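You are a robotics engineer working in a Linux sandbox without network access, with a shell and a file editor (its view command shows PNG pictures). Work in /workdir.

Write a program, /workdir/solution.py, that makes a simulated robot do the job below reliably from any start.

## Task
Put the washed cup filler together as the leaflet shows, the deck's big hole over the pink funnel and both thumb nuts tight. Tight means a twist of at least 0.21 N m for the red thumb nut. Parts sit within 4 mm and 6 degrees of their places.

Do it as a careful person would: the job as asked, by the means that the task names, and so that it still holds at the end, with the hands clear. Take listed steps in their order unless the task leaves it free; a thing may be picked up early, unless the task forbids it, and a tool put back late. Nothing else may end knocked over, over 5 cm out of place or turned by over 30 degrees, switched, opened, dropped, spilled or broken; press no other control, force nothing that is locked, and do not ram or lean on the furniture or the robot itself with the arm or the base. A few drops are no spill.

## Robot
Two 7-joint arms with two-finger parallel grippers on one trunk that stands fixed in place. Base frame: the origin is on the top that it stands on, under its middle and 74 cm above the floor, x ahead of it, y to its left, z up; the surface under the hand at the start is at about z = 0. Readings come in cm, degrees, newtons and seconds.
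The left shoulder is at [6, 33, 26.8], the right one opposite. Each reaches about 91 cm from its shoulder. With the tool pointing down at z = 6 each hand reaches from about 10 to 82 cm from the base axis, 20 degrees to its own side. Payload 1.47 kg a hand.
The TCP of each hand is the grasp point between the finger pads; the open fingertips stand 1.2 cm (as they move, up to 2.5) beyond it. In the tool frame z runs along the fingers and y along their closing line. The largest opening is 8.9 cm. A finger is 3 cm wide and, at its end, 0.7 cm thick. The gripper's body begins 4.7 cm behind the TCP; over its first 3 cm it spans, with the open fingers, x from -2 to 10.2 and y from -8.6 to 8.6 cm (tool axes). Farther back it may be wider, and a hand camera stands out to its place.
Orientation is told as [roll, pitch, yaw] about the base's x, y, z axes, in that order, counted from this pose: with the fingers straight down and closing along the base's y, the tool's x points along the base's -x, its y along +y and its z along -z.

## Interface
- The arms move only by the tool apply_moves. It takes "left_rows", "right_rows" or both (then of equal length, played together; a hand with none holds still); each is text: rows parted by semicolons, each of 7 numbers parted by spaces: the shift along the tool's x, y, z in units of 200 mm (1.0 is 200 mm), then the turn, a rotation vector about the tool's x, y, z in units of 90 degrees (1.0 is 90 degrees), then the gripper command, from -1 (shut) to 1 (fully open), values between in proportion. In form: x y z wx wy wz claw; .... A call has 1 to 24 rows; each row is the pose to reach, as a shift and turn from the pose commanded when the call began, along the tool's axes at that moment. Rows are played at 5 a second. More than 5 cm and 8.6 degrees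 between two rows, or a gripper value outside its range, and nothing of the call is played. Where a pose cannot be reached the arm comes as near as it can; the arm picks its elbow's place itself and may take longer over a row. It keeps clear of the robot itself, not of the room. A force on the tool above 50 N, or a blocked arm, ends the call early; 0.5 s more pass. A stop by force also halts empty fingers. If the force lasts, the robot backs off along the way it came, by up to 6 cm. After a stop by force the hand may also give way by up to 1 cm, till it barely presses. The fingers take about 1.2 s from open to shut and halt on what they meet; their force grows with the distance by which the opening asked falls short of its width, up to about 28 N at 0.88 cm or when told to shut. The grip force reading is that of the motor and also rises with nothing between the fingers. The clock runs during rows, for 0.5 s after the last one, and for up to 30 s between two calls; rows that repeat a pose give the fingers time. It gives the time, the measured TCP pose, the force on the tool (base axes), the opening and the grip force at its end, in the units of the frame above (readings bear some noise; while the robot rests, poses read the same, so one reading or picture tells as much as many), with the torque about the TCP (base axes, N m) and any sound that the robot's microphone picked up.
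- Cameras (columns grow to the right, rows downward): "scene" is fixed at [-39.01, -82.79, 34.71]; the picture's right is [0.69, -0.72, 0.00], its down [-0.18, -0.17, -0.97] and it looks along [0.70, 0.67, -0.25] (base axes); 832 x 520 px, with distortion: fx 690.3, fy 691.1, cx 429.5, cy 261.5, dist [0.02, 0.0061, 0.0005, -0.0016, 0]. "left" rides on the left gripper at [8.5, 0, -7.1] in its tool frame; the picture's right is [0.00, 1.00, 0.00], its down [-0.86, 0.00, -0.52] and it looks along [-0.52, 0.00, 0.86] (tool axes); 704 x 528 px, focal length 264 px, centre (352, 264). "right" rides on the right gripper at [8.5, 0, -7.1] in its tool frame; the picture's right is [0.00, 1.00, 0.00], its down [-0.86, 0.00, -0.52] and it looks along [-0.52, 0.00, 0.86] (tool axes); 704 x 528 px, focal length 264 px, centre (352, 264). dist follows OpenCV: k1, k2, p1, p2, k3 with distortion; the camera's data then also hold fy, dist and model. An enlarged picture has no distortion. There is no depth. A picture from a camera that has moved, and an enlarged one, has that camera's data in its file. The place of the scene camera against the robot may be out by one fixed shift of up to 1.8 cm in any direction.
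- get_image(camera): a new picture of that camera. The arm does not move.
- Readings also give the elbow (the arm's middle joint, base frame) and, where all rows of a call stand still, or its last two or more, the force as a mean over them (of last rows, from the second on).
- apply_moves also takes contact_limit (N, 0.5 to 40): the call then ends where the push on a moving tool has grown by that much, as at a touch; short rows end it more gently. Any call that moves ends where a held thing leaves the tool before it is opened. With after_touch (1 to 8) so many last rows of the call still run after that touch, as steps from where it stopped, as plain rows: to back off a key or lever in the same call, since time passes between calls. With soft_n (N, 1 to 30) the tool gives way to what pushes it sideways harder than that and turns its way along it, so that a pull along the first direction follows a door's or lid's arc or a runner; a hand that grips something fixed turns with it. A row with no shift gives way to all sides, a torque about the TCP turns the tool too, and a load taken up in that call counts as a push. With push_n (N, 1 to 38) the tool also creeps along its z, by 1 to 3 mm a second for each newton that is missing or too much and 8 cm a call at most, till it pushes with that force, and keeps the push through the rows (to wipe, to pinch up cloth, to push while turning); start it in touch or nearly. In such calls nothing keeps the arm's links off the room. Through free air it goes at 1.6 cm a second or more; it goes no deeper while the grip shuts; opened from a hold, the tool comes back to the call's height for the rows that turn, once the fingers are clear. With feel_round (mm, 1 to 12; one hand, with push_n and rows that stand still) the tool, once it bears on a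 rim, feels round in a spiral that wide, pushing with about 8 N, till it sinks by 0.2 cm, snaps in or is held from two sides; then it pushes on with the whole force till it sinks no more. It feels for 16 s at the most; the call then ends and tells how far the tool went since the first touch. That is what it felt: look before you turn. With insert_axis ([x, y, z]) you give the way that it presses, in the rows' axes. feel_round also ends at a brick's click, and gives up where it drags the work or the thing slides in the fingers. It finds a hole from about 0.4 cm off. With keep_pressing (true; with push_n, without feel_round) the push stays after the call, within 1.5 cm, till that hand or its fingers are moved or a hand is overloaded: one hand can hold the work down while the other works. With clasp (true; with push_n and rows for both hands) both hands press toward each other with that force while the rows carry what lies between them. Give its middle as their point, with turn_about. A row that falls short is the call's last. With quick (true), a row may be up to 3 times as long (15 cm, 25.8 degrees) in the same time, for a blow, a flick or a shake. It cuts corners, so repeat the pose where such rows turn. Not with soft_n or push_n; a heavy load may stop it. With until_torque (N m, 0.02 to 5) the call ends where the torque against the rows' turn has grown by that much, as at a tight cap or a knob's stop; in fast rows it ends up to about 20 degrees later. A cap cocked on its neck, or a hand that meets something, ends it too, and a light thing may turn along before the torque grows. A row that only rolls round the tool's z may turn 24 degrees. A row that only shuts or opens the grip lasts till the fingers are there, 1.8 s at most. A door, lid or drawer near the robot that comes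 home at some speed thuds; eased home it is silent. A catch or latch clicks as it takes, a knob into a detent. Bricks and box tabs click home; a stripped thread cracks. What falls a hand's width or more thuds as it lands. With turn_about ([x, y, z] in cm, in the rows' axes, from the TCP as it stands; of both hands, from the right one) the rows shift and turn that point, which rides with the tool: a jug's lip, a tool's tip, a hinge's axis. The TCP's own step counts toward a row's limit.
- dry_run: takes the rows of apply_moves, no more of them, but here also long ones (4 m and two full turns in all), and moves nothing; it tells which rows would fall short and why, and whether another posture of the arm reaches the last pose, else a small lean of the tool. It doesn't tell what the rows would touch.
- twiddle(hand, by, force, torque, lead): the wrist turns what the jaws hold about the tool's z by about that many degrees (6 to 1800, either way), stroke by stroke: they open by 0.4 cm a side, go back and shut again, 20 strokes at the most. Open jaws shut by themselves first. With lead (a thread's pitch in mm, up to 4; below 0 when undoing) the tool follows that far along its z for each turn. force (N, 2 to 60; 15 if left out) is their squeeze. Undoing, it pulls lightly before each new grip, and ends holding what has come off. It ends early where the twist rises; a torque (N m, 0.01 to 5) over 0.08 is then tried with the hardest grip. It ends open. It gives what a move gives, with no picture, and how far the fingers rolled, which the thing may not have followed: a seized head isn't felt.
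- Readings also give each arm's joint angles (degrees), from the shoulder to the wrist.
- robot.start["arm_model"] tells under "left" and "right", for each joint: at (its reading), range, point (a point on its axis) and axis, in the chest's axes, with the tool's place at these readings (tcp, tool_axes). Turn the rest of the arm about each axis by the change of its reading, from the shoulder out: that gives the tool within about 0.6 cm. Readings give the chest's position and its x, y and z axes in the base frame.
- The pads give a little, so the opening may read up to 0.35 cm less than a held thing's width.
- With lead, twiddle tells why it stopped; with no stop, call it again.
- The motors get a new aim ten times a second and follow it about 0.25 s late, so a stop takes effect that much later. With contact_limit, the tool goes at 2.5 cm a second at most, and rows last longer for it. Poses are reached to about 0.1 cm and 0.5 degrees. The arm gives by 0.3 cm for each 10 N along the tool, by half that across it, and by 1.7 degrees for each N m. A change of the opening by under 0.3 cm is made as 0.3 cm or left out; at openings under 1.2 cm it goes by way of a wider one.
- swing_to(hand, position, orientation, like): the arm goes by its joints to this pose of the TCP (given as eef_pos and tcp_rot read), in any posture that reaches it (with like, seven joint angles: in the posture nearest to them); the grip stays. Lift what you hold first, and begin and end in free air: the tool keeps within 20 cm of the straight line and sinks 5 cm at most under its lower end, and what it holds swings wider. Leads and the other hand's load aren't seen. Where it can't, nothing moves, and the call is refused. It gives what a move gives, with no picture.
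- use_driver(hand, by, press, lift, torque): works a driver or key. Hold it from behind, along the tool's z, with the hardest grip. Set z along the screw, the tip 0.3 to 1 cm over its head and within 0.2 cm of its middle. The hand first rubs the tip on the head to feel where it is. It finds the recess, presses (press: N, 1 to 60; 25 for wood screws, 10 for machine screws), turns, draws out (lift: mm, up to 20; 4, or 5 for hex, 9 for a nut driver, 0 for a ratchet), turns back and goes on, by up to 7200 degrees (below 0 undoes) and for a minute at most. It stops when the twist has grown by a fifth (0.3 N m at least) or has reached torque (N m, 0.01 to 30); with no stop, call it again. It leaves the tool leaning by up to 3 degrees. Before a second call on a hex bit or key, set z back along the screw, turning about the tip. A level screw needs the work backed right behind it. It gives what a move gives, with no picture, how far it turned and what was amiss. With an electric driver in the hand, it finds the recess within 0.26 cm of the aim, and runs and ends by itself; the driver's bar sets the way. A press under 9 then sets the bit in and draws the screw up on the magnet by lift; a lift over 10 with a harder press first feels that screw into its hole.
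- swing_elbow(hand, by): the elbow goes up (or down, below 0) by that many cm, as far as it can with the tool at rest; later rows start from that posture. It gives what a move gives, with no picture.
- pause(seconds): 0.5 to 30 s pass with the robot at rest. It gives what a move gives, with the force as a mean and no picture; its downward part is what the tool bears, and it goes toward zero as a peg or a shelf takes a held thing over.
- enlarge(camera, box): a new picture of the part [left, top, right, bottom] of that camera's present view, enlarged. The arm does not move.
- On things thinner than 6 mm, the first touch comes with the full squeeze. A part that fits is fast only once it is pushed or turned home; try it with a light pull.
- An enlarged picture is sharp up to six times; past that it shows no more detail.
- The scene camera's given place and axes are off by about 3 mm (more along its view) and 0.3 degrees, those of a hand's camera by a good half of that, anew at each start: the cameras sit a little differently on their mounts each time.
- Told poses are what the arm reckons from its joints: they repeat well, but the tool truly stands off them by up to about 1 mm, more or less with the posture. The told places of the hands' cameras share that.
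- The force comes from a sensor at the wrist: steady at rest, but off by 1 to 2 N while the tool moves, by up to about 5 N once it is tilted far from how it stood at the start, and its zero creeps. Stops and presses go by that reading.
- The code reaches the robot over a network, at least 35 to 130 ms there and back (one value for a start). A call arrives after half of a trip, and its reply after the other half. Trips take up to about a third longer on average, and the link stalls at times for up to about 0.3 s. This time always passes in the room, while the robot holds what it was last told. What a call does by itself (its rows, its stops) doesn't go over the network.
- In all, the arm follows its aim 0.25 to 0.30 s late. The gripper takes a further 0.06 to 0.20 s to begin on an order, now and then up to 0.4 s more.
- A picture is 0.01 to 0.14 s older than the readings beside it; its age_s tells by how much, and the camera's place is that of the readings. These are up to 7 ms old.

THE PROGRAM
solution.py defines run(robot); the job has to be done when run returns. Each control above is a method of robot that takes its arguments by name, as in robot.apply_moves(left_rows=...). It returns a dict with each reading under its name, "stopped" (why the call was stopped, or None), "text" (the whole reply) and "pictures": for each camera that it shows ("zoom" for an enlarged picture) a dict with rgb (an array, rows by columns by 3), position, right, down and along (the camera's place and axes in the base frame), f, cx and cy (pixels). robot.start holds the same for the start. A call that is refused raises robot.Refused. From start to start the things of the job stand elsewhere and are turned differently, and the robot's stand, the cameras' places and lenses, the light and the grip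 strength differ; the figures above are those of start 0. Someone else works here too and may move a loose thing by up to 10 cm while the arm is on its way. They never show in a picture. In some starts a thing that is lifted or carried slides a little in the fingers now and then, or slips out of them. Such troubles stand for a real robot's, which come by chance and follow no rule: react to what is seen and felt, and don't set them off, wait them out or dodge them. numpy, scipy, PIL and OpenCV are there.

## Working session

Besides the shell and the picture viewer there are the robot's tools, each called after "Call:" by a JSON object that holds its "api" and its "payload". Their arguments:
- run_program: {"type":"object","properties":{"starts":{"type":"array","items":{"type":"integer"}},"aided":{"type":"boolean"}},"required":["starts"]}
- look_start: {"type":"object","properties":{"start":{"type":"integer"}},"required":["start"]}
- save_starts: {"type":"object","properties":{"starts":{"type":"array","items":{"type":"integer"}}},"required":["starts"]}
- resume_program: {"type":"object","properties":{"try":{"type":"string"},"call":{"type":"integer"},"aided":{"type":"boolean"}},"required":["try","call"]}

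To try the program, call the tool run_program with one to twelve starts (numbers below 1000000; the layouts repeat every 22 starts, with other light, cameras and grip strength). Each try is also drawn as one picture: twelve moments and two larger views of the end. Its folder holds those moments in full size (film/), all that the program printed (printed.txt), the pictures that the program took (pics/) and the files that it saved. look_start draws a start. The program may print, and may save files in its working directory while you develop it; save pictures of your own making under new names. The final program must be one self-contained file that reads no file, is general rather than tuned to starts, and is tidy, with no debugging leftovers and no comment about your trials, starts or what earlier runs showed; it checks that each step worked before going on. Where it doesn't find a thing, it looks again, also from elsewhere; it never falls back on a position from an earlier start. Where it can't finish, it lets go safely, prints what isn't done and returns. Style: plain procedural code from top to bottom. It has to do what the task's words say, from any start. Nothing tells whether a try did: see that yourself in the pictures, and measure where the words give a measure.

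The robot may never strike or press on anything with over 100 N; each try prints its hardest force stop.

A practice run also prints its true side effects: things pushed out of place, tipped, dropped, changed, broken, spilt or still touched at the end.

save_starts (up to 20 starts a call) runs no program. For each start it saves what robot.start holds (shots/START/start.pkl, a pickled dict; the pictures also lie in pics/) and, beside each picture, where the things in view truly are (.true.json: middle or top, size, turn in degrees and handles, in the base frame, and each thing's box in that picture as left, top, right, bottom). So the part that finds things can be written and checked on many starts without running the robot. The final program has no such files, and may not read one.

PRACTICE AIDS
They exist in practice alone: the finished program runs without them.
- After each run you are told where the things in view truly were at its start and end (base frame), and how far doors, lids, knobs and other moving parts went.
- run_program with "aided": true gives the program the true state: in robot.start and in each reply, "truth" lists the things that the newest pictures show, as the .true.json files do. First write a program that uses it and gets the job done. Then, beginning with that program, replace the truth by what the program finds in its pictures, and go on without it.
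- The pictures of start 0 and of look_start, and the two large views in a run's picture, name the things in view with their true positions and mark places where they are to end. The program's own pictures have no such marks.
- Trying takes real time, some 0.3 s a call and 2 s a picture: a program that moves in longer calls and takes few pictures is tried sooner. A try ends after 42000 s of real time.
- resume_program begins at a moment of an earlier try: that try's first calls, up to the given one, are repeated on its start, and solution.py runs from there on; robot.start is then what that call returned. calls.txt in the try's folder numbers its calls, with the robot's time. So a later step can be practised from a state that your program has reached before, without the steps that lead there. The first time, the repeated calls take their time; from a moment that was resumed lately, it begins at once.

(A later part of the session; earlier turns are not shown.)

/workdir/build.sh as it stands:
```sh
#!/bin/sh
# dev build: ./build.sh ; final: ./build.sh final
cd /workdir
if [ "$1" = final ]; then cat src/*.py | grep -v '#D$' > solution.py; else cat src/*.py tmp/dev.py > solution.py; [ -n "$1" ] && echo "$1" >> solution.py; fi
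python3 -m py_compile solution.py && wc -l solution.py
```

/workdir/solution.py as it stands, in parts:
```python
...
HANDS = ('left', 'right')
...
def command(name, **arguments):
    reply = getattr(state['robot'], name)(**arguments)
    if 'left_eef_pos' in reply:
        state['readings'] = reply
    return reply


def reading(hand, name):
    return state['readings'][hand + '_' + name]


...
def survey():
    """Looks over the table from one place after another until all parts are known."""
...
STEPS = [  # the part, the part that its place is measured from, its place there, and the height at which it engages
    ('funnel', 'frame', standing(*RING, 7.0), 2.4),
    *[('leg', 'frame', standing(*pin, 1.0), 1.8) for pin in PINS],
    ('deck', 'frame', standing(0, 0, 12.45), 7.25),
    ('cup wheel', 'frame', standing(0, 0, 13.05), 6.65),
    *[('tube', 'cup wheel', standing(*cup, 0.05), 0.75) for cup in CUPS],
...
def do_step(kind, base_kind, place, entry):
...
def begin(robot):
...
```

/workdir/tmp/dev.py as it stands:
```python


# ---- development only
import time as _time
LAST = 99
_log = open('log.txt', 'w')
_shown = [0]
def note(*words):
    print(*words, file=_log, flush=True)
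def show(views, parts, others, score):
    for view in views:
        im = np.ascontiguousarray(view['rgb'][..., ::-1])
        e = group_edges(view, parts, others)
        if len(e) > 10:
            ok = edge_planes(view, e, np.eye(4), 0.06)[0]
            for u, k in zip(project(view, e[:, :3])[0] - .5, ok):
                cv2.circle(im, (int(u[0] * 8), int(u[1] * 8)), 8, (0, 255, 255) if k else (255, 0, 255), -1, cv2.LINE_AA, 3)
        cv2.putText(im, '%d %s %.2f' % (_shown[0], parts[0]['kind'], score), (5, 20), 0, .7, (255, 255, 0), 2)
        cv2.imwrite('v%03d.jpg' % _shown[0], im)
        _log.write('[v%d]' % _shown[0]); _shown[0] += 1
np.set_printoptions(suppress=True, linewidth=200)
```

```bash
cd /workdir && nproc && ls start0/pics runs/014_start1 | head -40 && sed -n 1,200p runs/014_start1/log.txt | sed 's/\[v[0-9]*\]//g' | cut -c1-190 | head -90
```

```text
2
runs/014_start1:
calls.txt
film.png
log.txt
printed.txt
solution.py
v000.jpg
v001.jpg
v002.jpg
v003.jpg
v004.jpg
v005.jpg
v006.jpg
v007.jpg
v008.jpg
v009.jpg
v010.jpg
v011.jpg
v012.jpg
v013.jpg
v014.jpg
v015.jpg
v016.jpg
v017.jpg
v018.jpg
v019.jpg
v020.jpg
v021.jpg
v022.jpg
v023.jpg
v024.jpg
v025.jpg
v026.jpg
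v027.jpg
v028.jpg
v029.jpg
v030.jpg
v031.jpg
v032.jpg
v033.jpg
   frame [ 33.2 -13.2] likely 0.75 fit 0.82
   cup wheel [48.3  8.8] likely 0.78 fit 0.83
   cover wheel [ 46.4 -32.8] likely 0.68 fit 0.97
   deck [19.6  7.8] likely 0.78 fit 0.82
   leg [ 31.4 -85.2] likely 0.26 fit 0.15
   leg [ 30.1 -84.7] likely 0.23 fit 0.11
   leg [ 30.1 -84.9] likely 0.22 fit 0.19
   leg [ 34.4 -85.5] likely 0.20 fit 0.10
   leg [ 39.8 -85.7] likely 0.20 fit 0.12
   tube [ 27.  -37.3] likely 0.70 fit 0.96
   tube [ 33. -42.] likely 0.69 fit 0.97
   tube [ 31.2 -25.7] likely 0.69 fit 0.98
   tube [ 20.7 -41.7] likely 0.67 fit 0.95
   tube [ 24. -27.] likely 0.65 fit 0.97
   tube [ 13.1 -21.5] likely 0.62 fit 0.95
   nut [37.  23.5] likely 0.58 fit 0.94
   nut [36.5 11.6] likely 0.56 fit 0.92
   hopper [ 44.1 -49.2] likely 0.64 fit 0.91
   bridge [ 30.  -49.4] likely 0.62 fit 0.94
   funnel [49.3 24.9] likely 0.75 fit 0.99
   leg [25.2 25.8] likely 0.49 fit 0.95
   leg [29.6 25.4] likely 0.41 fit 0.95
   leg [20.9 26.1] likely 0.38 fit 0.90
== funnel 27
calibrated left [-0.11  0.06  0.05 -0.03  0.16 -0.09] [ 32.87 -13.02] 0.17 score 0.76
grasp left cost 1.9 lean 0 pick [ 44. -11. 241.] put [ 51. -65. 244.] yaw 180
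   before grasp [49.08 25.05 -0.03] moved [0.25 0.  ] fit 0.96
   width 5.17 27.2 [0.2, 0.0, 0.3]
   lifted 5.17 [0.1, 0.1, -0.1]
   in hand [-0.02 -0.05 -0.02] [ 0.1 -0.5 -0.9] fit 0.92
   assembly [ 32.84 -12.96  -0.04] 0.15 fit 0.94
   in hand [0.   0.   0.01] [-0.   0.1 -0. ] fit 0.86
   local [-0.    0.05 -0.01] fit 0.85
   inserted, left [0.07 0.03 0.02] [-0.2, 1.0, 4.3] [0.05, 0.14, -0.01]
   released [0.3, 0.1, 0.2]
   check [0.07 0.05 0.  ] [-0.2 -0.  -0. ] fit 0.96
== leg 66
grasp left cost 4.9 lean 0 pick [ 21. -21. 191.] put [ 57. -54.  84.] yaw 30
   before grasp [25.16 25.92  1.16] moved [0.18 0.  ] fit 0.94
   width 1.8 28.1 [0.2, 0.1, 0.2]
   lifted 1.8 [0.2, 0.2, -0.5]
   in hand [-0.41 -0.06  0.24] [-0.5  0.7  0.5] fit 0.94
   assembly [ 32.84 -13.08  -0.05] 0.21 fit 0.92
   in hand [ 0.01  0.   -0.  ] [ 0.1 -0.  -0. ] fit 0.92
   local [ 0.02  0.02 -0.  ] fit 0.93
   inserted, left [-0.09 -0.04 -0.19] [0.3, 0.3, 0.4] [-0.01, 0.04, 0.01]
   released [0.3, 0.2, 0.1]
   check [ 0.01  0.06 -0.06] [ 0.1 -0.   0. ] fit 0.98
== leg 94
grasp left cost 1.3 lean 0 pick [ 25. -18. 148.] put [ 47. -60. 150.] yaw 90
   before grasp [29.55 25.56  1.2 ] moved [0.15 0.  ] fit 0.98
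   width 1.8 28.1 [0.2, 0.3, 0.0]
   lifted 1.8 [0.2, 0.1, -0.4]
   in hand [-0.45 -0.05  0.34] [-0.5  1.   0.1] fit 0.94
   assembly [ 32.89 -13.    -0.06] 0.19 fit 0.91
   in hand [ 0.06 -0.   -0.05] [-0.1  0.8  0.1] fit 0.85
   local [ 0.01  0.03 -0.01] fit 0.96
   inserted, left [ 0.05 -0.03 -0.17] [-0.8, 0.3, -0.5] [-0.03, 0.1, 0.02]
   released [0.1, 0.2, 0.3]
   check [ 0.04  0.06 -0.08] [-0.  -0.1  0. ] fit 0.94
== leg 120
calibrated right [ 0.21  0.25  0.22  0.06 -0.26 -0.11] [ 32.89 -13.13] -0.0 score 0.83
grasp right cost 2.3 lean 0 pick [ 61.  76. 276.] put [ 28.  32. 281.] yaw 110
   before grasp [20.79 26.09  1.19] moved [0.08 0.  ] fit 0.97
   width 1.8 27.8 [0.2, 0.3, 0.3]
   lifted 1.8 [0.1, 0.3, -0.5]
   in hand [-0.44  0.06  0.19] [ 0.2  0.7 -0. ] fit 0.95
   assembly [ 32.81 -13.08  -0.07] 1.48 fit 0.54
   in hand [0. 0. 0.] [ 0.  -0.1  0.1] fit 0.93
   local [-0.    0.02  0.01] fit 0.51
   inserted, left [-0.09  0.02 -0.17] [-0.7, 0.6, 1.2] [0.0, 0.09, -0.01]
   released [0.1, 0.2, -0.1]
   check [-0.1   0.01 -0.06] [ 0.  -0.2 -0. ] fit 0.98
== deck 166
grasp right cost 3.2 lean 0 pick [ 43.  72. 227.] put [ 33.  37. 255.] yaw 141
   before grasp [19.13  8.03 -0.06] moved [0.5  0.09] fit 0.91
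   width 1.91 27.7 [-0.2, 1.0, -0.2]
   lifted 1.91 [0.1, 0.1, -3.3]
   in hand [-0.08  0.07 -0.03] [ 0.3  0.1 -0.3] fit 0.89
   assembly [ 32.87 -13.14  -0.03] 0.59 fit 0.69
   in hand [-0.  0.  0.] [-0.1 -0.1 -0.2] fit 0.87
   stopped: stopped in row 24 (right hand): the force on the tool changed by as much as was asked; the commanded pose now lies on the row's line, as far along as the tool got [-2.5, 2.2, -3.
   inserted, left [-0.1   0.09  3.09] [-2.5, 2.2, -3.8] [0.0, 0.05, -0.01]
   released [0.0, 0.1, 0.0]
   check [-0.03  0.05  0.6 ] [-0.1 -0.4  4. ] fit 0.85
== cup wheel 193
grasp left cost 2.7 lean 0 pick [ 49. -30. 149.] put [ 53. -60. 170.] yaw 111
   before grasp [47.98  9.09 -0.04] moved [0.49 0.15] fit 0.86
   width 2.97 27.7 [0.1, 0.2, 0.4]
   lifted 2.97 [0.4, 0.0, -1.1]
```

View /workdir/start0/pics/000_scene.png

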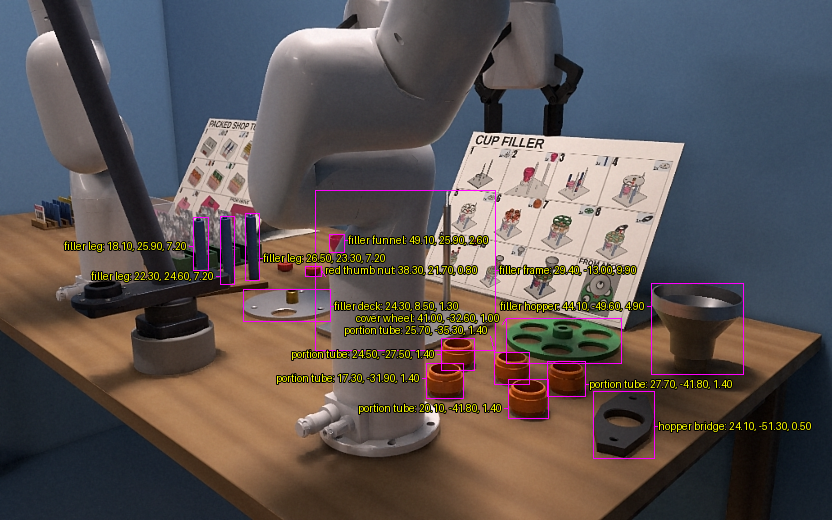

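View /workdir/start0/pics/000_left.png

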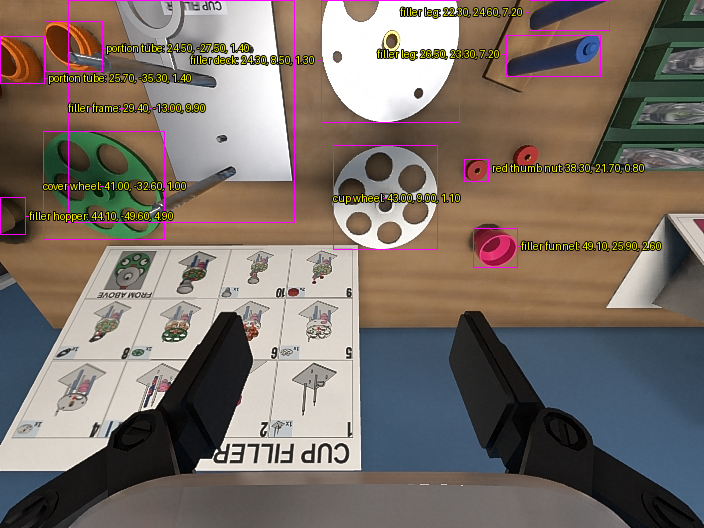

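```bash
cd /workdir && sed 's/\[v[0-9]*\]//g' runs/014_start1/log.txt | cut -c1-220 | tail -n +91 | grep -v "width\|lifted\|released" | head -100; cat tmp/lay.py; python3 tmp/lay.py 2>&1 | head -40
```

```text
   in hand [-0.01 -0.04 -0.05] [-0.   0.1  0. ] fit 0.91
   assembly [ 32.8  -13.    -0.02] 0.24 fit 0.50
   in hand [ 0.01 -0.    0.  ] [ 0.  -0.  -0.1] fit 0.89
   stopped: stopped in row 13 (left hand): the force on the tool changed by as much as was asked; the commanded pose now lies on the row's line, as far along as the tool got [0.0, 0.4, 0.7]
   inserted, left [ 0.02 -0.05  0.58] [0.0, 0.4, 0.7] [-0.01, 0.02, 0.01]
   check [ 0.05 -0.07  0.6 ] [-0.1 -0.1 -0.1] fit 0.91
== tube 230
   reckon 0.33 0.15
grasp right cost 2.9 lean 0 pick [ 21. -12. 168.] put [ 38.  32. 172.] yaw -140
   before grasp [ 26.72 -37.36  -0.03] moved [0.28 0.  ] fit 0.99
   in hand [-0.17  0.06  0.12] [ 0.2 -0.1  0.2] fit 0.95
   assembly [ 32.89 -13.15   0.01] -0.06 fit 0.55
   in hand [-0.  0.  0.] [-0. -0.  0.] fit 0.93
   local [ 0.02  0.03 -0.01] fit 0.44
   inserted, left [0.02 0.05 0.58] [0.1, 0.0, -0.3] [0.0, 0.06, -0.02]
   check [0.06 0.01 0.5 ] [-0.1 -0.  -0. ] fit 0.99
== tube 262
grasp right cost 2.7 lean 0 pick [ 28. -18.  62.] put [ 38.  39. 120.] yaw -80
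   before grasp [ 32.83 -41.92  -0.02] moved [0.22 0.  ] fit 0.98
   in hand [0.03 0.07 0.14] [ 0.3 -0.1  0.9] fit 0.93
   assembly [ 32.92 -13.22   0.03] 1.02 fit 0.62
   in hand [ 0.01  0.   -0.01] [-0.1  0.   0. ] fit 0.89
   local [ 0.01 -0.02  0.02] fit 0.56
   inserted, left [0.06 0.05 0.45] [-0.2, 0.0, -0.3] [0.01, -0.02, -0.02]
   check [0.06 0.02 0.46] [-0.3 -0.   0. ] fit 0.98
== tube 285
grasp right cost 5.3 lean -18 pick [ 26.  15. 265.] put [ 34.  44. 253.] yaw 151
   before grasp [ 30.83 -25.64  -0.04] moved [0.4 0. ] fit 0.97
   in hand [-0.17  0.07  0.16] [ 0.2  0.  -0.2] fit 0.94
   assembly [ 32.59 -13.07   0.09] 0.04 fit 0.64
   in hand [-0. -0.  0.] [ 0.1  0.  -0. ] fit 0.93
   local [-0.03  0.02  0.01] fit 0.57
   inserted, left [-0.01 -0.04  0.5 ] [0.6, 0.2, 0.1] [-0.04, 0.09, 0.01]
   check [ 0.03 -0.14  0.33] [-0.1 -0.2 -0. ] fit 0.98
== tube 312
grasp right cost 2.5 lean -10 pick [ 17. -31. 179.] put [ 30.  43. 183.] yaw -140
   before grasp [ 20.28 -41.66  -0.07] moved [0.37 0.  ] fit 0.99
   in hand [-0.18  0.07  0.05] [-0.   0.1 -0.5] fit 0.93
   assembly [ 32.79 -13.25   0.14] 0.25 fit 0.59
   in hand [ 0.01  0.   -0.01] [ 0.2  0.1 -0. ] fit 0.89
   local [ 0.01 -0.05  0.01] fit 0.43
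   inserted, left [ 0.04 -0.02  0.46] [0.0, 0.5, -0.1] [-0.03, 0.03, -0.02]
   check [ 0.04 -0.08  0.32] [-0.1 -0.   0. ] fit 0.98
== tube 334
grasp left cost 4.0 lean 0 pick [ 63. -73. 173.] put [ 56. -64. 165.] yaw 100
   before grasp [ 23.7  -26.92  -0.02] moved [0.33 0.  ] fit 0.98
   in hand [ 0.   -0.05 -0.04] [ 0.2  0.1 -0.4] fit 0.92
   assembly [ 32.88 -12.87   0.19] 0.7 fit 0.57
   in hand [-0.01 -0.    0.01] [ 0.1 -0.1 -0.2] fit 0.95
   local [-0.02 -0.    0.03] fit 0.53
   inserted, left [-0.02 -0.04  0.46] [0.1, 0.2, 0.4] [-0.03, 0.02, 0.03]
   check [-0.04 -0.05  0.29] [0.1 0.  0. ] fit 0.97
== tube 370
   reckon 0.3 0.39
grasp right cost 8.4 lean -26 pick [ 14.  60. 160.] put [ 34.  28. 187.] yaw -159
   before grasp [ 12.78 -21.4   -0.02] moved [0.33 0.  ] fit 0.98
   in hand [-0.08  0.06  0.06] [-0.6  0.1 -1.1] fit 0.96
   assembly [ 32.63 -13.13   0.28] -0.0 fit 0.68
   in hand [-0.01  0.    0.01] [ 0. -0. -0.] fit 0.92
   local [-0.11 -0.02  0.04] fit 0.67
   inserted, left [-0.04  0.03  0.52] [0.6, 0.4, 0.1] [-0.05, 0.07, 0.0]
   check [0.01 0.07 0.2 ] [ 0.1 -0.2 -0. ] fit 0.98
== cover wheel 403
grasp right cost 2.2 lean 0 pick [40.  0. 65.] put [33. 37. 67.] yaw -30
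   before grasp [ 46.14 -32.7   -0.02] moved [0.23 0.05] fit 0.92
   in hand [-0.03  0.06  0.03] [ 0.1  0.  -0.1] fit 0.90
   assembly [ 32.79 -13.18   0.32] 0.66 fit 0.63
   in hand [0. 0. 0.] [ 0.  0. -0.] fit 0.88
   stopped: stopped in row 20 (right hand): the force on the tool changed by as much as was asked; the commanded pose now lies on the row's line, as far along as the tool got [2.2, 4.2, -1.9]
   inserted, left [ 0.18 -0.05  1.64] [2.2, 4.2, -1.9] [0.08, -0.09, -0.03]
   check [0.24 0.01 0.19] [-0.1  0.2 -0.4] fit 0.92
== bridge 431
   dry run: [array([ 29., -34., 327.]), array([ 38.,  32., 211.])] 14 right hand would fall short: row 4, 5, 6, 10, 11, 12, 13 (row 4: joint 2, 7 at its end (1 is at the shoulder); short by 1.7 cm and 59.0 degrees; anoth
TROUBLE no way was found to take the bridge to its place
== bridge 431
   dry run: [array([ 29., -34., 327.]), array([ 38.,  32., 211.])] 14 right hand would fall short: row 4, 5, 6, 10, 11, 12, 13 (row 4: joint 2, 7 at its end (1 is at the shoulder); short by 1.7 cm and 59.0 degrees; anoth
TROUBLE no way was found to take the bridge to its place
== bridge 431
   dry run: [array([ 29., -34., 327.]), array([ 38.,  32., 211.])] 14 right hand would fall short: row 4, 5, 6, 10, 11, 12, 13 (row 4: joint 2, 7 at its end (1 is at the shoulder); short by 1.7 cm and 59.0 degrees; anoth
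TROUBLE no way was found to take the bridge to its place
th: 3.52
right_grip_force: 0.1
right_joint angles: [106.7, -52.4, -49.2, 132.7, -37.0, 88.0, -77.6]
right_elbow: [15.9, -52.1, 47.42]
right joints allow a turn about the tool's z of: [290.0, -140.0]
chest position: [-0.02, -0.01, 26.79]
chest axes: [[1.0, 0.0, 0.0], [0.0, 1.0, 0.0], [0.0, 0.0, 1.0]]
.07, -0.01]
right_wrist_torque: [0.03, 0.0, -0.02]
right_grip_force: 0.1
right_joint angles: [106.7, -52.4, -49.2, 132.7, -36.9, 88.1, -77.5]
right_elbow: [15.9, -52.1, 47.42]
chest position: [-0.02, -0.01, 26.79]
chest axes: [[1.0, 0.0, 0.0], [0.0, 1.0, 0.0], [0.0, 0.0, 1.0]]
import json,glob,pickle,sys
import numpy as np
def truth(s):
    T={}
    for f in glob.glob(f'/workdir/shots/{s}/pics/*.true.json'):
        for t in json.load(open(f))['things']:
            T[(t['name'],tuple(t['centre']))]=t
    return T
if __name__=='__main__':
  for s in range(12):
    T=truth(s)
    st=pickle.load(open(f'shots/{s}/start.pkl','rb'))
    print(s,'L',st['left_eef_pos'],'R',st['right_eef_pos'],'j7',st['left_joint angles'][6],st['right_joint angles'][6])
    print('   ',' '.join('%s(%.0f,%.0f)'%(k[0].split()[-1] if 'wheel' not in k[0] else k[0].split()[0],k[1][0],k[1][1]) for k in sorted(T)))
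0 L [38.94, 4.03, 32.96] R [37.77, -26.76, 29.88] j7 -139.6 -138.8
    cover(41,-33) cup(43,9) deck(24,8) frame(29,-13) funnel(49,26) hopper(44,-50) leg(18,26) leg(22,25) leg(26,23) bridge(24,-51) tube(17,-32) tube(20,-42) tube(24,-28) tube(26,-35) tube(28,-42) nut(38,22)
1 L [48.29, 8.89, 25.72] R [38.53, -25.67, 33.96] j7 -149.9 -139.1
    cover(46,-33) cup(48,9) deck(19,8) frame(34,-13) funnel(49,25) hopper(44,-49) leg(21,26) leg(25,26) leg(30,26) bridge(30,-49) tube(13,-21) tube(20,-42) tube(24,-27) tube(27,-37) tube(31,-26) tube(33,-42)
2 L [38.83, 5.12, 31.08] R [25.86, -67.78, 31.86] j7 -140.4 120.5
    cover(41,-33) cup(43,9) deck(24,8) frame(29,-13) funnel(48,24) hopper(44,-50) leg(14,24) leg(18,23) leg(23,23) bridge(22,-52) tube(13,-14) tube(15,-25) tube(19,-42) tube(22,-28) tube(26,-42) tube(27,-36)
3 L [51.45, 2.42, 31.99] R [9.14, -72.92, 31.16] j7 -141.5 94.8
    cover(46,-38) cup(43,2) deck(20,4) frame(34,-18) funnel(53,20) hopper(48,-55) leg(20,19) leg(24,19) leg(29,19) bridge(19,-55) tube(18,-39) tube(20,-27) tube(23,-46) tube(26,-38) tube(28,-31) tube(32,-49)
4 L [46.0, 5.17, 25.9] R [46.29, -43.81, 31.06] j7 -144.9 154.1
    cover(41,-33) cup(43,9) deck(24,8) frame(31,-13) funnel(46,26) hopper(40,-50) leg(22,27) leg(26,26) leg(31,25) bridge(19,-51) tube(16,-25) tube(17,-32) tube(24,-28) tube(24,-41) tube(27,-34) nut(38,21)
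5 L [38.79, 5.52, 28.25] R [35.32, -29.93, 34.42] j7 -139.9 -138.1
    cover(41,-33) cup(43,8) deck(24,8) frame(29,-13) funnel(46,28) hopper(40,-50) leg(16,23) leg(20,23) leg(25,24) bridge(18,-51) tube(13,-17) tube(20,-30) tube(21,-40) tube(27,-42) tube(27,-36) tube(28,-27)
6 L [38.94, -4.06, 32.07] R [6.82, -73.1, 30.12] j7 -131.4 91.4
    cover(41,-53) cup(43,-11) deck(22,-12) frame(29,-33) funnel(49,5) hopper(42,-70) leg(14,7) leg(18,6) leg(22,4) bridge(26,-72) tube(12,-44) tube(14,-62) tube(21,-50) tube(27,-65) tube(27,-48) tube(28,-54)
7 L [46.18, -3.29, 25.49] R [6.87, -73.04, 30.39] j7 -136.7 93.1
    cover(41,-53) cup(43,-11) deck(24,-12) frame(29,-33) funnel(44,4) hopper(49,-69) leg(15,6) leg(19,6) leg(23,6) bridge(19,-71) tube(7,-60) tube(14,-56) tube(20,-46) tube(22,-63) tube(27,-48) tube(27,-55)
8 L [38.99, -3.67, 29.28] R [33.6, -31.84, 34.76] j7 -131.8 -142.1
    cover(46,-38) cup(43,3) deck(17,1) frame(34,-18) funnel(60,9) hopper(49,-55) leg(26,24) leg(30,22) leg(34,20) bridge(29,-56) tube(14,-46) tube(16,-27) tube(17,-34) tube(29,-39) tube(31,-46) tube(32,-31)
9 L [39.03, 3.27, 32.6] R [45.83, -34.66, 29.43] j7 -138.9 -159.6
    cover(41,-33) cup(43,9) deck(21,9) frame(29,-13) funnel(47,24) hopper(45,-50) leg(20,25) leg(24,26) leg(28,26) bridge(23,-52) tube(11,-22) tube(19,-31) tube(25,-35) tube(27,-28) tube(27,-43) nut(39,22)
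10 L [52.66, 2.84, 31.98] R [46.43, -43.97, 29.95] j7 -141.9 154.3
    cover(46,-33) cup(47,9) deck(19,8) frame(34,-13) funnel(61,18) hopper(46,-50) leg(21,24) leg(26,24) leg(30,24) bridge(26,-50) tube(18,-34) tube(20,-28) tube(29,-26) tube(29,-41) tube(30,-34) nut(34,16)
11 L [39.04, 3.1, 29.14] R [46.23, -33.35, 28.07] j7 -138.2 -157.7
    cover(41,-33) cup(43,9) deck(24,8) frame(31,-13) funnel(47,23) hopper(47,-50) leg(20,26) leg(24,26) bridge(30,-51) tube(13,-44) tube(16,-20) tube(18,-32) tube(24,-42) tube(26,-28) tube(27,-35) nut(32,25)
```

```bash
cd /workdir && python3 -c "
import pickle
st=pickle.load(open('shots/0/start.pkl','rb'))
print([k for k in st])
print(st['arm_model']['right'])
"
cat > tmp/main.py <<'EOF'

def run(robot):
    begin(robot)
    try:
        survey()
        for step in STEPS[13:]:
            for hand in HANDS:
                if abs(reading(hand, 'joint angles')[2]) > 15:
                    command('swing_elbow', hand=hand, by=20)
            do_step(*step)
    except Trouble as trouble:
        print('Not done:', trouble)
EOF
./build.sh && cat tmp/main.py >> solution.py
```

```text
['stopped', 'text', 'time', 'left_eef_pos', 'left_tcp_rot', 'left_force', 'left_wrist_torque', 'left_grip_width', 'left_grip_force', 'left_joint angles', 'left_elbow', 'right_eef_pos', 'right_tcp_rot', 'right_force', 'right_wrist_torque', 'right_grip_width', 'right_grip_force', 'right_joint angles', 'right_elbow', 'chest position', 'chest axes', 'pictures', 'arm_model']
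{'at': [71.58, -46.37, -42.43, 131.62, -29.33, 86.57, -138.78], 'range': [[-175.0, 175.0], [-116.0, 118.0], [-175.0, 175.0], [-3.0, 181.0], [-175.0, 175.0], [-95.0, 178.0], [-175.0, 175.0]], 'point': [[6.0, -33.0, 0.0], [6.0, -33.0, 0.0], [-0.7, -53.12, 20.22], [3.5, -51.71, 23.02], [32.01, -31.76, 27.76], [32.01, -31.76, 27.76], [37.74, -26.75, 18.06]], 'axis': [[0.0, 0.0, 1.0], [-0.9487, 0.316, 0.0], [-0.2288, -0.6868, 0.6899], [-0.5532, 0.6749, 0.4884], [0.7508, 0.6579, -0.0588], [-0.6591, 0.7521, -0.0007], [0.0012, 0.0001, -1.0]], 'slides': [False, False, False, False, False, False, False], 'tcp': [37.76, -26.75, 3.08], 'tool_axes': [[-1.0, -0.0001, -0.0012], [-0.0001, 1.0, 0.0001], [0.0012, 0.0001, -1.0]]}
1050 solution.py
```

Call:
{"api": "run_program", "payload": {"starts": [0,3,4,6]}}

```text
start 0: the program ran to its end; ended at 220 s after 122 calls; force stops 0; side effects: none; picture: runs/016_start0/film.png
truly, at the start (base frame, cm): filler frame middle [29.4, -13.0, 9.9], turned -90.0 degrees; filler funnel middle [49.1, 25.9, 2.6], turned -72.0 degrees; filler leg middle [18.1, 25.9, 7.2], turned -107.0 degrees; filler leg middle [22.3, 24.6, 7.2], turned -107.0 degrees; filler leg middle [26.5, 23.3, 7.2], turned -107.0 degrees; filler deck middle [24.3, 8.5, 1.3], turned -50.0 degrees; cup wheel middle [43.0, 9.0, 1.1], turned -78.0 degrees; portion tube middle [17.3, -31.9, 1.4], turned -117.0 degrees; portion tube middle [20.1, -41.8, 1.4], turned -96.0 degrees; portion tube middle [24.5, -27.5, 1.4], turned -82.0 degrees; portion tube middle [25.7, -35.3, 1.4], turned -95.0 degrees; portion tube middle [27.7, -41.8, 1.4], turned -90.0 degrees; cover wheel middle [41.0, -32.6, 1.0], turned -65.0 degrees; hopper bridge middle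 [24.1, -51.3, 0.5], turned -72.0 degrees; filler hopper middle [44.1, -49.6, 4.9], turned -94.0 degrees; red thumb nut middle [38.3, 21.7, 0.8], turned 92.0 degrees
truly, at the end (base frame, cm): filler frame middle [29.4, -13.0, 9.9], turned -90.0 degrees; filler funnel middle [49.1, 25.9, 2.6], turned -72.0 degrees; filler leg middle [18.1, 25.9, 7.2], turned -107.0 degrees; filler leg middle [22.3, 24.6, 7.2], turned -107.0 degrees; filler leg middle [26.5, 23.3, 7.2], turned -107.0 degrees; filler deck middle [24.3, 8.5, 1.3], turned -50.0 degrees; cup wheel middle [43.0, 9.0, 1.1], turned -78.0 degrees; portion tube middle [12.8, -24.7, 1.4], turned -109.0 degrees; portion tube middle [17.3, -31.9, 1.4], turned -117.0 degrees; portion tube middle [20.1, -41.8, 1.4], turned -96.0 degrees; portion tube middle [24.5, -27.5, 1.4], turned -82.0 degrees; portion tube middle [25.7, -35.3, 1.4], turned -95.0 degrees; portion tube middle [27.7, -41.8, 1.4], turned -90.0 degrees; cover wheel middle [41.0, -32.6, 1.0], turned -65.0 degrees; hopper bridge middle [33.1, -13.0, 18.0], turned -89.0 degrees; filler hopper middle [33.1, -13.0, 21.3], turned -33.0 degrees

start 3: the program ran to its end; ended at 352 s after 125 calls; force stops 0; side effects: none; picture: runs/016_start3/film.png
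truly, at the start (base frame, cm): filler frame middle [34.4, -18.0, 9.9], turned -90.0 degrees; filler funnel middle [53.3, 19.7, 2.6], turned -107.0 degrees; filler leg middle [20.0, 19.4, 7.2], turned -92.0 degrees; filler leg middle [24.4, 19.3, 7.2], turned -92.0 degrees; filler leg middle [28.8, 19.1, 7.2], turned -92.0 degrees; filler deck middle [20.4, 3.5, 1.3], turned -49.0 degrees; cup wheel middle [43.3, 2.4, 1.1], turned -76.0 degrees; portion tube middle [19.8, -26.8, 1.4], turned -91.0 degrees; portion tube middle [18.3, -39.0, 1.4], turned -128.0 degrees; portion tube middle [23.3, -46.0, 1.4], turned -105.0 degrees; portion tube middle [28.2, -31.0, 1.4], turned -103.0 degrees; portion tube middle [26.0, -37.8, 1.4], turned -93.0 degrees; portion tube middle [32.0, -49.1, 1.4], turned -92.0 degrees; cover wheel middle [46.0, -37.6, 1.0], turned -65.0 degrees; hopper bridge middle [19.0, -55.1, 0.5], turned -97.0 degrees; filler hopper middle [47.9, -55.2, 4.9], turned -81.0 degrees
truly, at the end (base frame, cm): filler frame middle [34.6, -18.0, 9.9], turned -91.0 degrees; filler funnel middle [53.3, 19.7, 2.6], turned -107.0 degrees; filler leg middle [20.0, 19.4, 7.2], turned -92.0 degrees; filler leg middle [24.4, 19.3, 7.2], turned -92.0 degrees; filler leg middle [28.8, 19.1, 7.2], turned -92.0 degrees; filler deck middle [20.4, 3.5, 1.3], turned -49.0 degrees; cup wheel middle [43.3, 2.4, 1.1], turned -76.0 degrees; portion tube middle [19.8, -26.8, 1.4], turned -91.0 degrees; portion tube middle [18.3, -39.0, 1.4], turned -128.0 degrees; portion tube middle [23.3, -46.0, 1.4], turned -105.0 degrees; portion tube middle [28.2, -31.0, 1.4], turned -103.0 degrees; portion tube middle [26.0, -37.8, 1.4], turned -93.0 degrees; portion tube middle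 [32.0, -49.1, 1.4], turned -92.0 degrees; cover wheel middle [46.0, -37.6, 1.0], turned -65.0 degrees; hopper bridge middle [38.3, -18.0, 18.0], turned -91.0 degrees; filler hopper middle [36.0, -10.7, 5.9], turned 127.0 degrees

start 4: the program ran to its end; ended at 366 s after 129 calls; force stops 0; side effects: none; picture: runs/016_start4/film.png
truly, at the start (base frame, cm): filler frame middle [30.6, -12.7, 9.9], turned -90.0 degrees; filler funnel middle [46.1, 26.3, 2.6], turned -102.0 degrees; filler leg middle [22.2, 27.3, 7.2], turned -107.0 degrees; filler leg middle [26.4, 26.1, 7.2], turned -107.0 degrees; filler leg middle [30.6, 24.8, 7.2], turned -107.0 degrees; filler deck middle [24.3, 8.5, 1.3], turned -50.0 degrees; cup wheel middle [43.0, 9.0, 1.1], turned -78.0 degrees; portion tube middle [15.5, -25.0, 1.4], turned -105.0 degrees; portion tube middle [17.0, -32.1, 1.4], turned -69.0 degrees; portion tube middle [23.5, -28.1, 1.4], turned -91.0 degrees; portion tube middle [26.7, -34.1, 1.4], turned -93.0 degrees; portion tube middle [24.2, -41.4, 1.4], turned -114.0 degrees; cover wheel middle [41.0, -32.6, 1.0], turned -65.0 degrees; hopper bridge middle [19.2, -50.6, 0.5], turned -75.0 degrees; filler hopper middle [39.8, -50.4, 4.9], turned -91.0 degrees; red thumb nut middle [38.1, 20.9, 0.8], turned 87.0 degrees
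truly, at the end (base frame, cm): filler frame middle [30.6, -12.7, 9.9], turned -90.0 degrees; filler funnel middle [46.1, 26.3, 2.6], turned -102.0 degrees; filler leg middle [22.2, 27.3, 7.2], turned -107.0 degrees; filler leg middle [26.4, 26.1, 7.2], turned -107.0 degrees; filler leg middle [30.6, 24.8, 7.2], turned -107.0 degrees; filler deck middle [23.1, 13.5, 1.3], turned -47.0 degrees; cup wheel middle [43.0, 9.0, 1.1], turned -78.0 degrees; portion tube middle [15.5, -25.0, 1.4], turned -105.0 degrees; portion tube middle [17.0, -32.1, 1.4], turned -69.0 degrees; portion tube middle [14.7, -41.9, 1.4], turned -74.0 degrees; portion tube middle [23.5, -28.1, 1.4], turned -91.0 degrees; portion tube middle [26.7, -34.1, 1.4], turned -93.0 degrees; portion tube middle [24.2, -41.4, 1.4], turned -114.0 degrees; cover wheel middle [41.0, -32.6, 1.0], turned -65.0 degrees; hopper bridge middle [34.3, -12.7, 18.0], turned -90.0 degrees; filler hopper middle [34.4, -12.7, 21.3], turned -19.0 degrees

start 6: the program ran to its end; ended at 33 s after 26 calls; force stops 0; side effects: none; picture: runs/016_start6/film.png
truly, at the start (base frame, cm): filler frame middle [29.4, -33.0, 9.9], turned -90.0 degrees; filler funnel middle [48.8, 4.6, 2.6], turned -70.0 degrees; filler leg middle [13.5, 7.1, 7.2], turned -110.0 degrees; filler leg middle [17.6, 5.6, 7.2], turned -110.0 degrees; filler leg middle [21.8, 4.1, 7.2], turned -110.0 degrees; filler deck middle [21.9, -11.6, 1.3], turned -46.0 degrees; cup wheel middle [43.0, -11.0, 1.1], turned -78.0 degrees; portion tube middle [12.2, -44.0, 1.4], turned -68.0 degrees; portion tube middle [20.6, -49.8, 1.4], turned -72.0 degrees; portion tube middle [14.2, -62.5, 1.4], turned -98.0 degrees;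 portion tube middle [27.2, -48.0, 1.4], turned -87.0 degrees; portion tube middle [27.7, -54.4, 1.4], turned -90.0 degrees; portion tube middle [26.7, -64.6, 1.4], turned -93.0 degrees; cover wheel middle [41.0, -52.6, 1.0], turned -65.0 degrees; hopper bridge middle [26.3, -71.6, 0.5], turned -94.0 degrees; filler hopper middle [42.4, -69.6, 4.9], turned -98.0 degrees
truly, at the end (base frame, cm): filler frame middle [29.4, -33.0, 9.9], turned -90.0 degrees; filler funnel middle [48.8, 4.6, 2.6], turned -70.0 degrees; filler leg middle [13.5, 7.1, 7.2], turned -110.0 degrees; filler leg middle [17.6, 5.6, 7.2], turned -110.0 degrees; filler leg middle [21.8, 4.1, 7.2], turned -110.0 degrees; filler deck middle [21.9, -11.6, 1.3], turned -46.0 degrees; cup wheel middle [43.0, -11.0, 1.1], turned -78.0 degrees; portion tube middle [12.2, -44.0, 1.4], turned -68.0 degrees; portion tube middle [20.6, -49.8, 1.4], turned -72.0 degrees; portion tube middle [14.2, -62.5, 1.4], turned -98.0 degrees; portion tube middle [27.2, -48.0, 1.4], turned -87.0 degrees; portion tube middle [27.7, -54.4, 1.4], turned -90.0 degrees; portion tube middle [26.7, -64.6, 1.4], turned -93.0 degrees; cover wheel middle [41.0, -52.6, 1.0], turned -65.0 degrees; hopper bridge middle [26.3, -71.6, 0.5], turned -94.0 degrees; filler hopper middle [42.4, -69.6, 4.9], turned -98.0 degrees
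Not done: gave up
```

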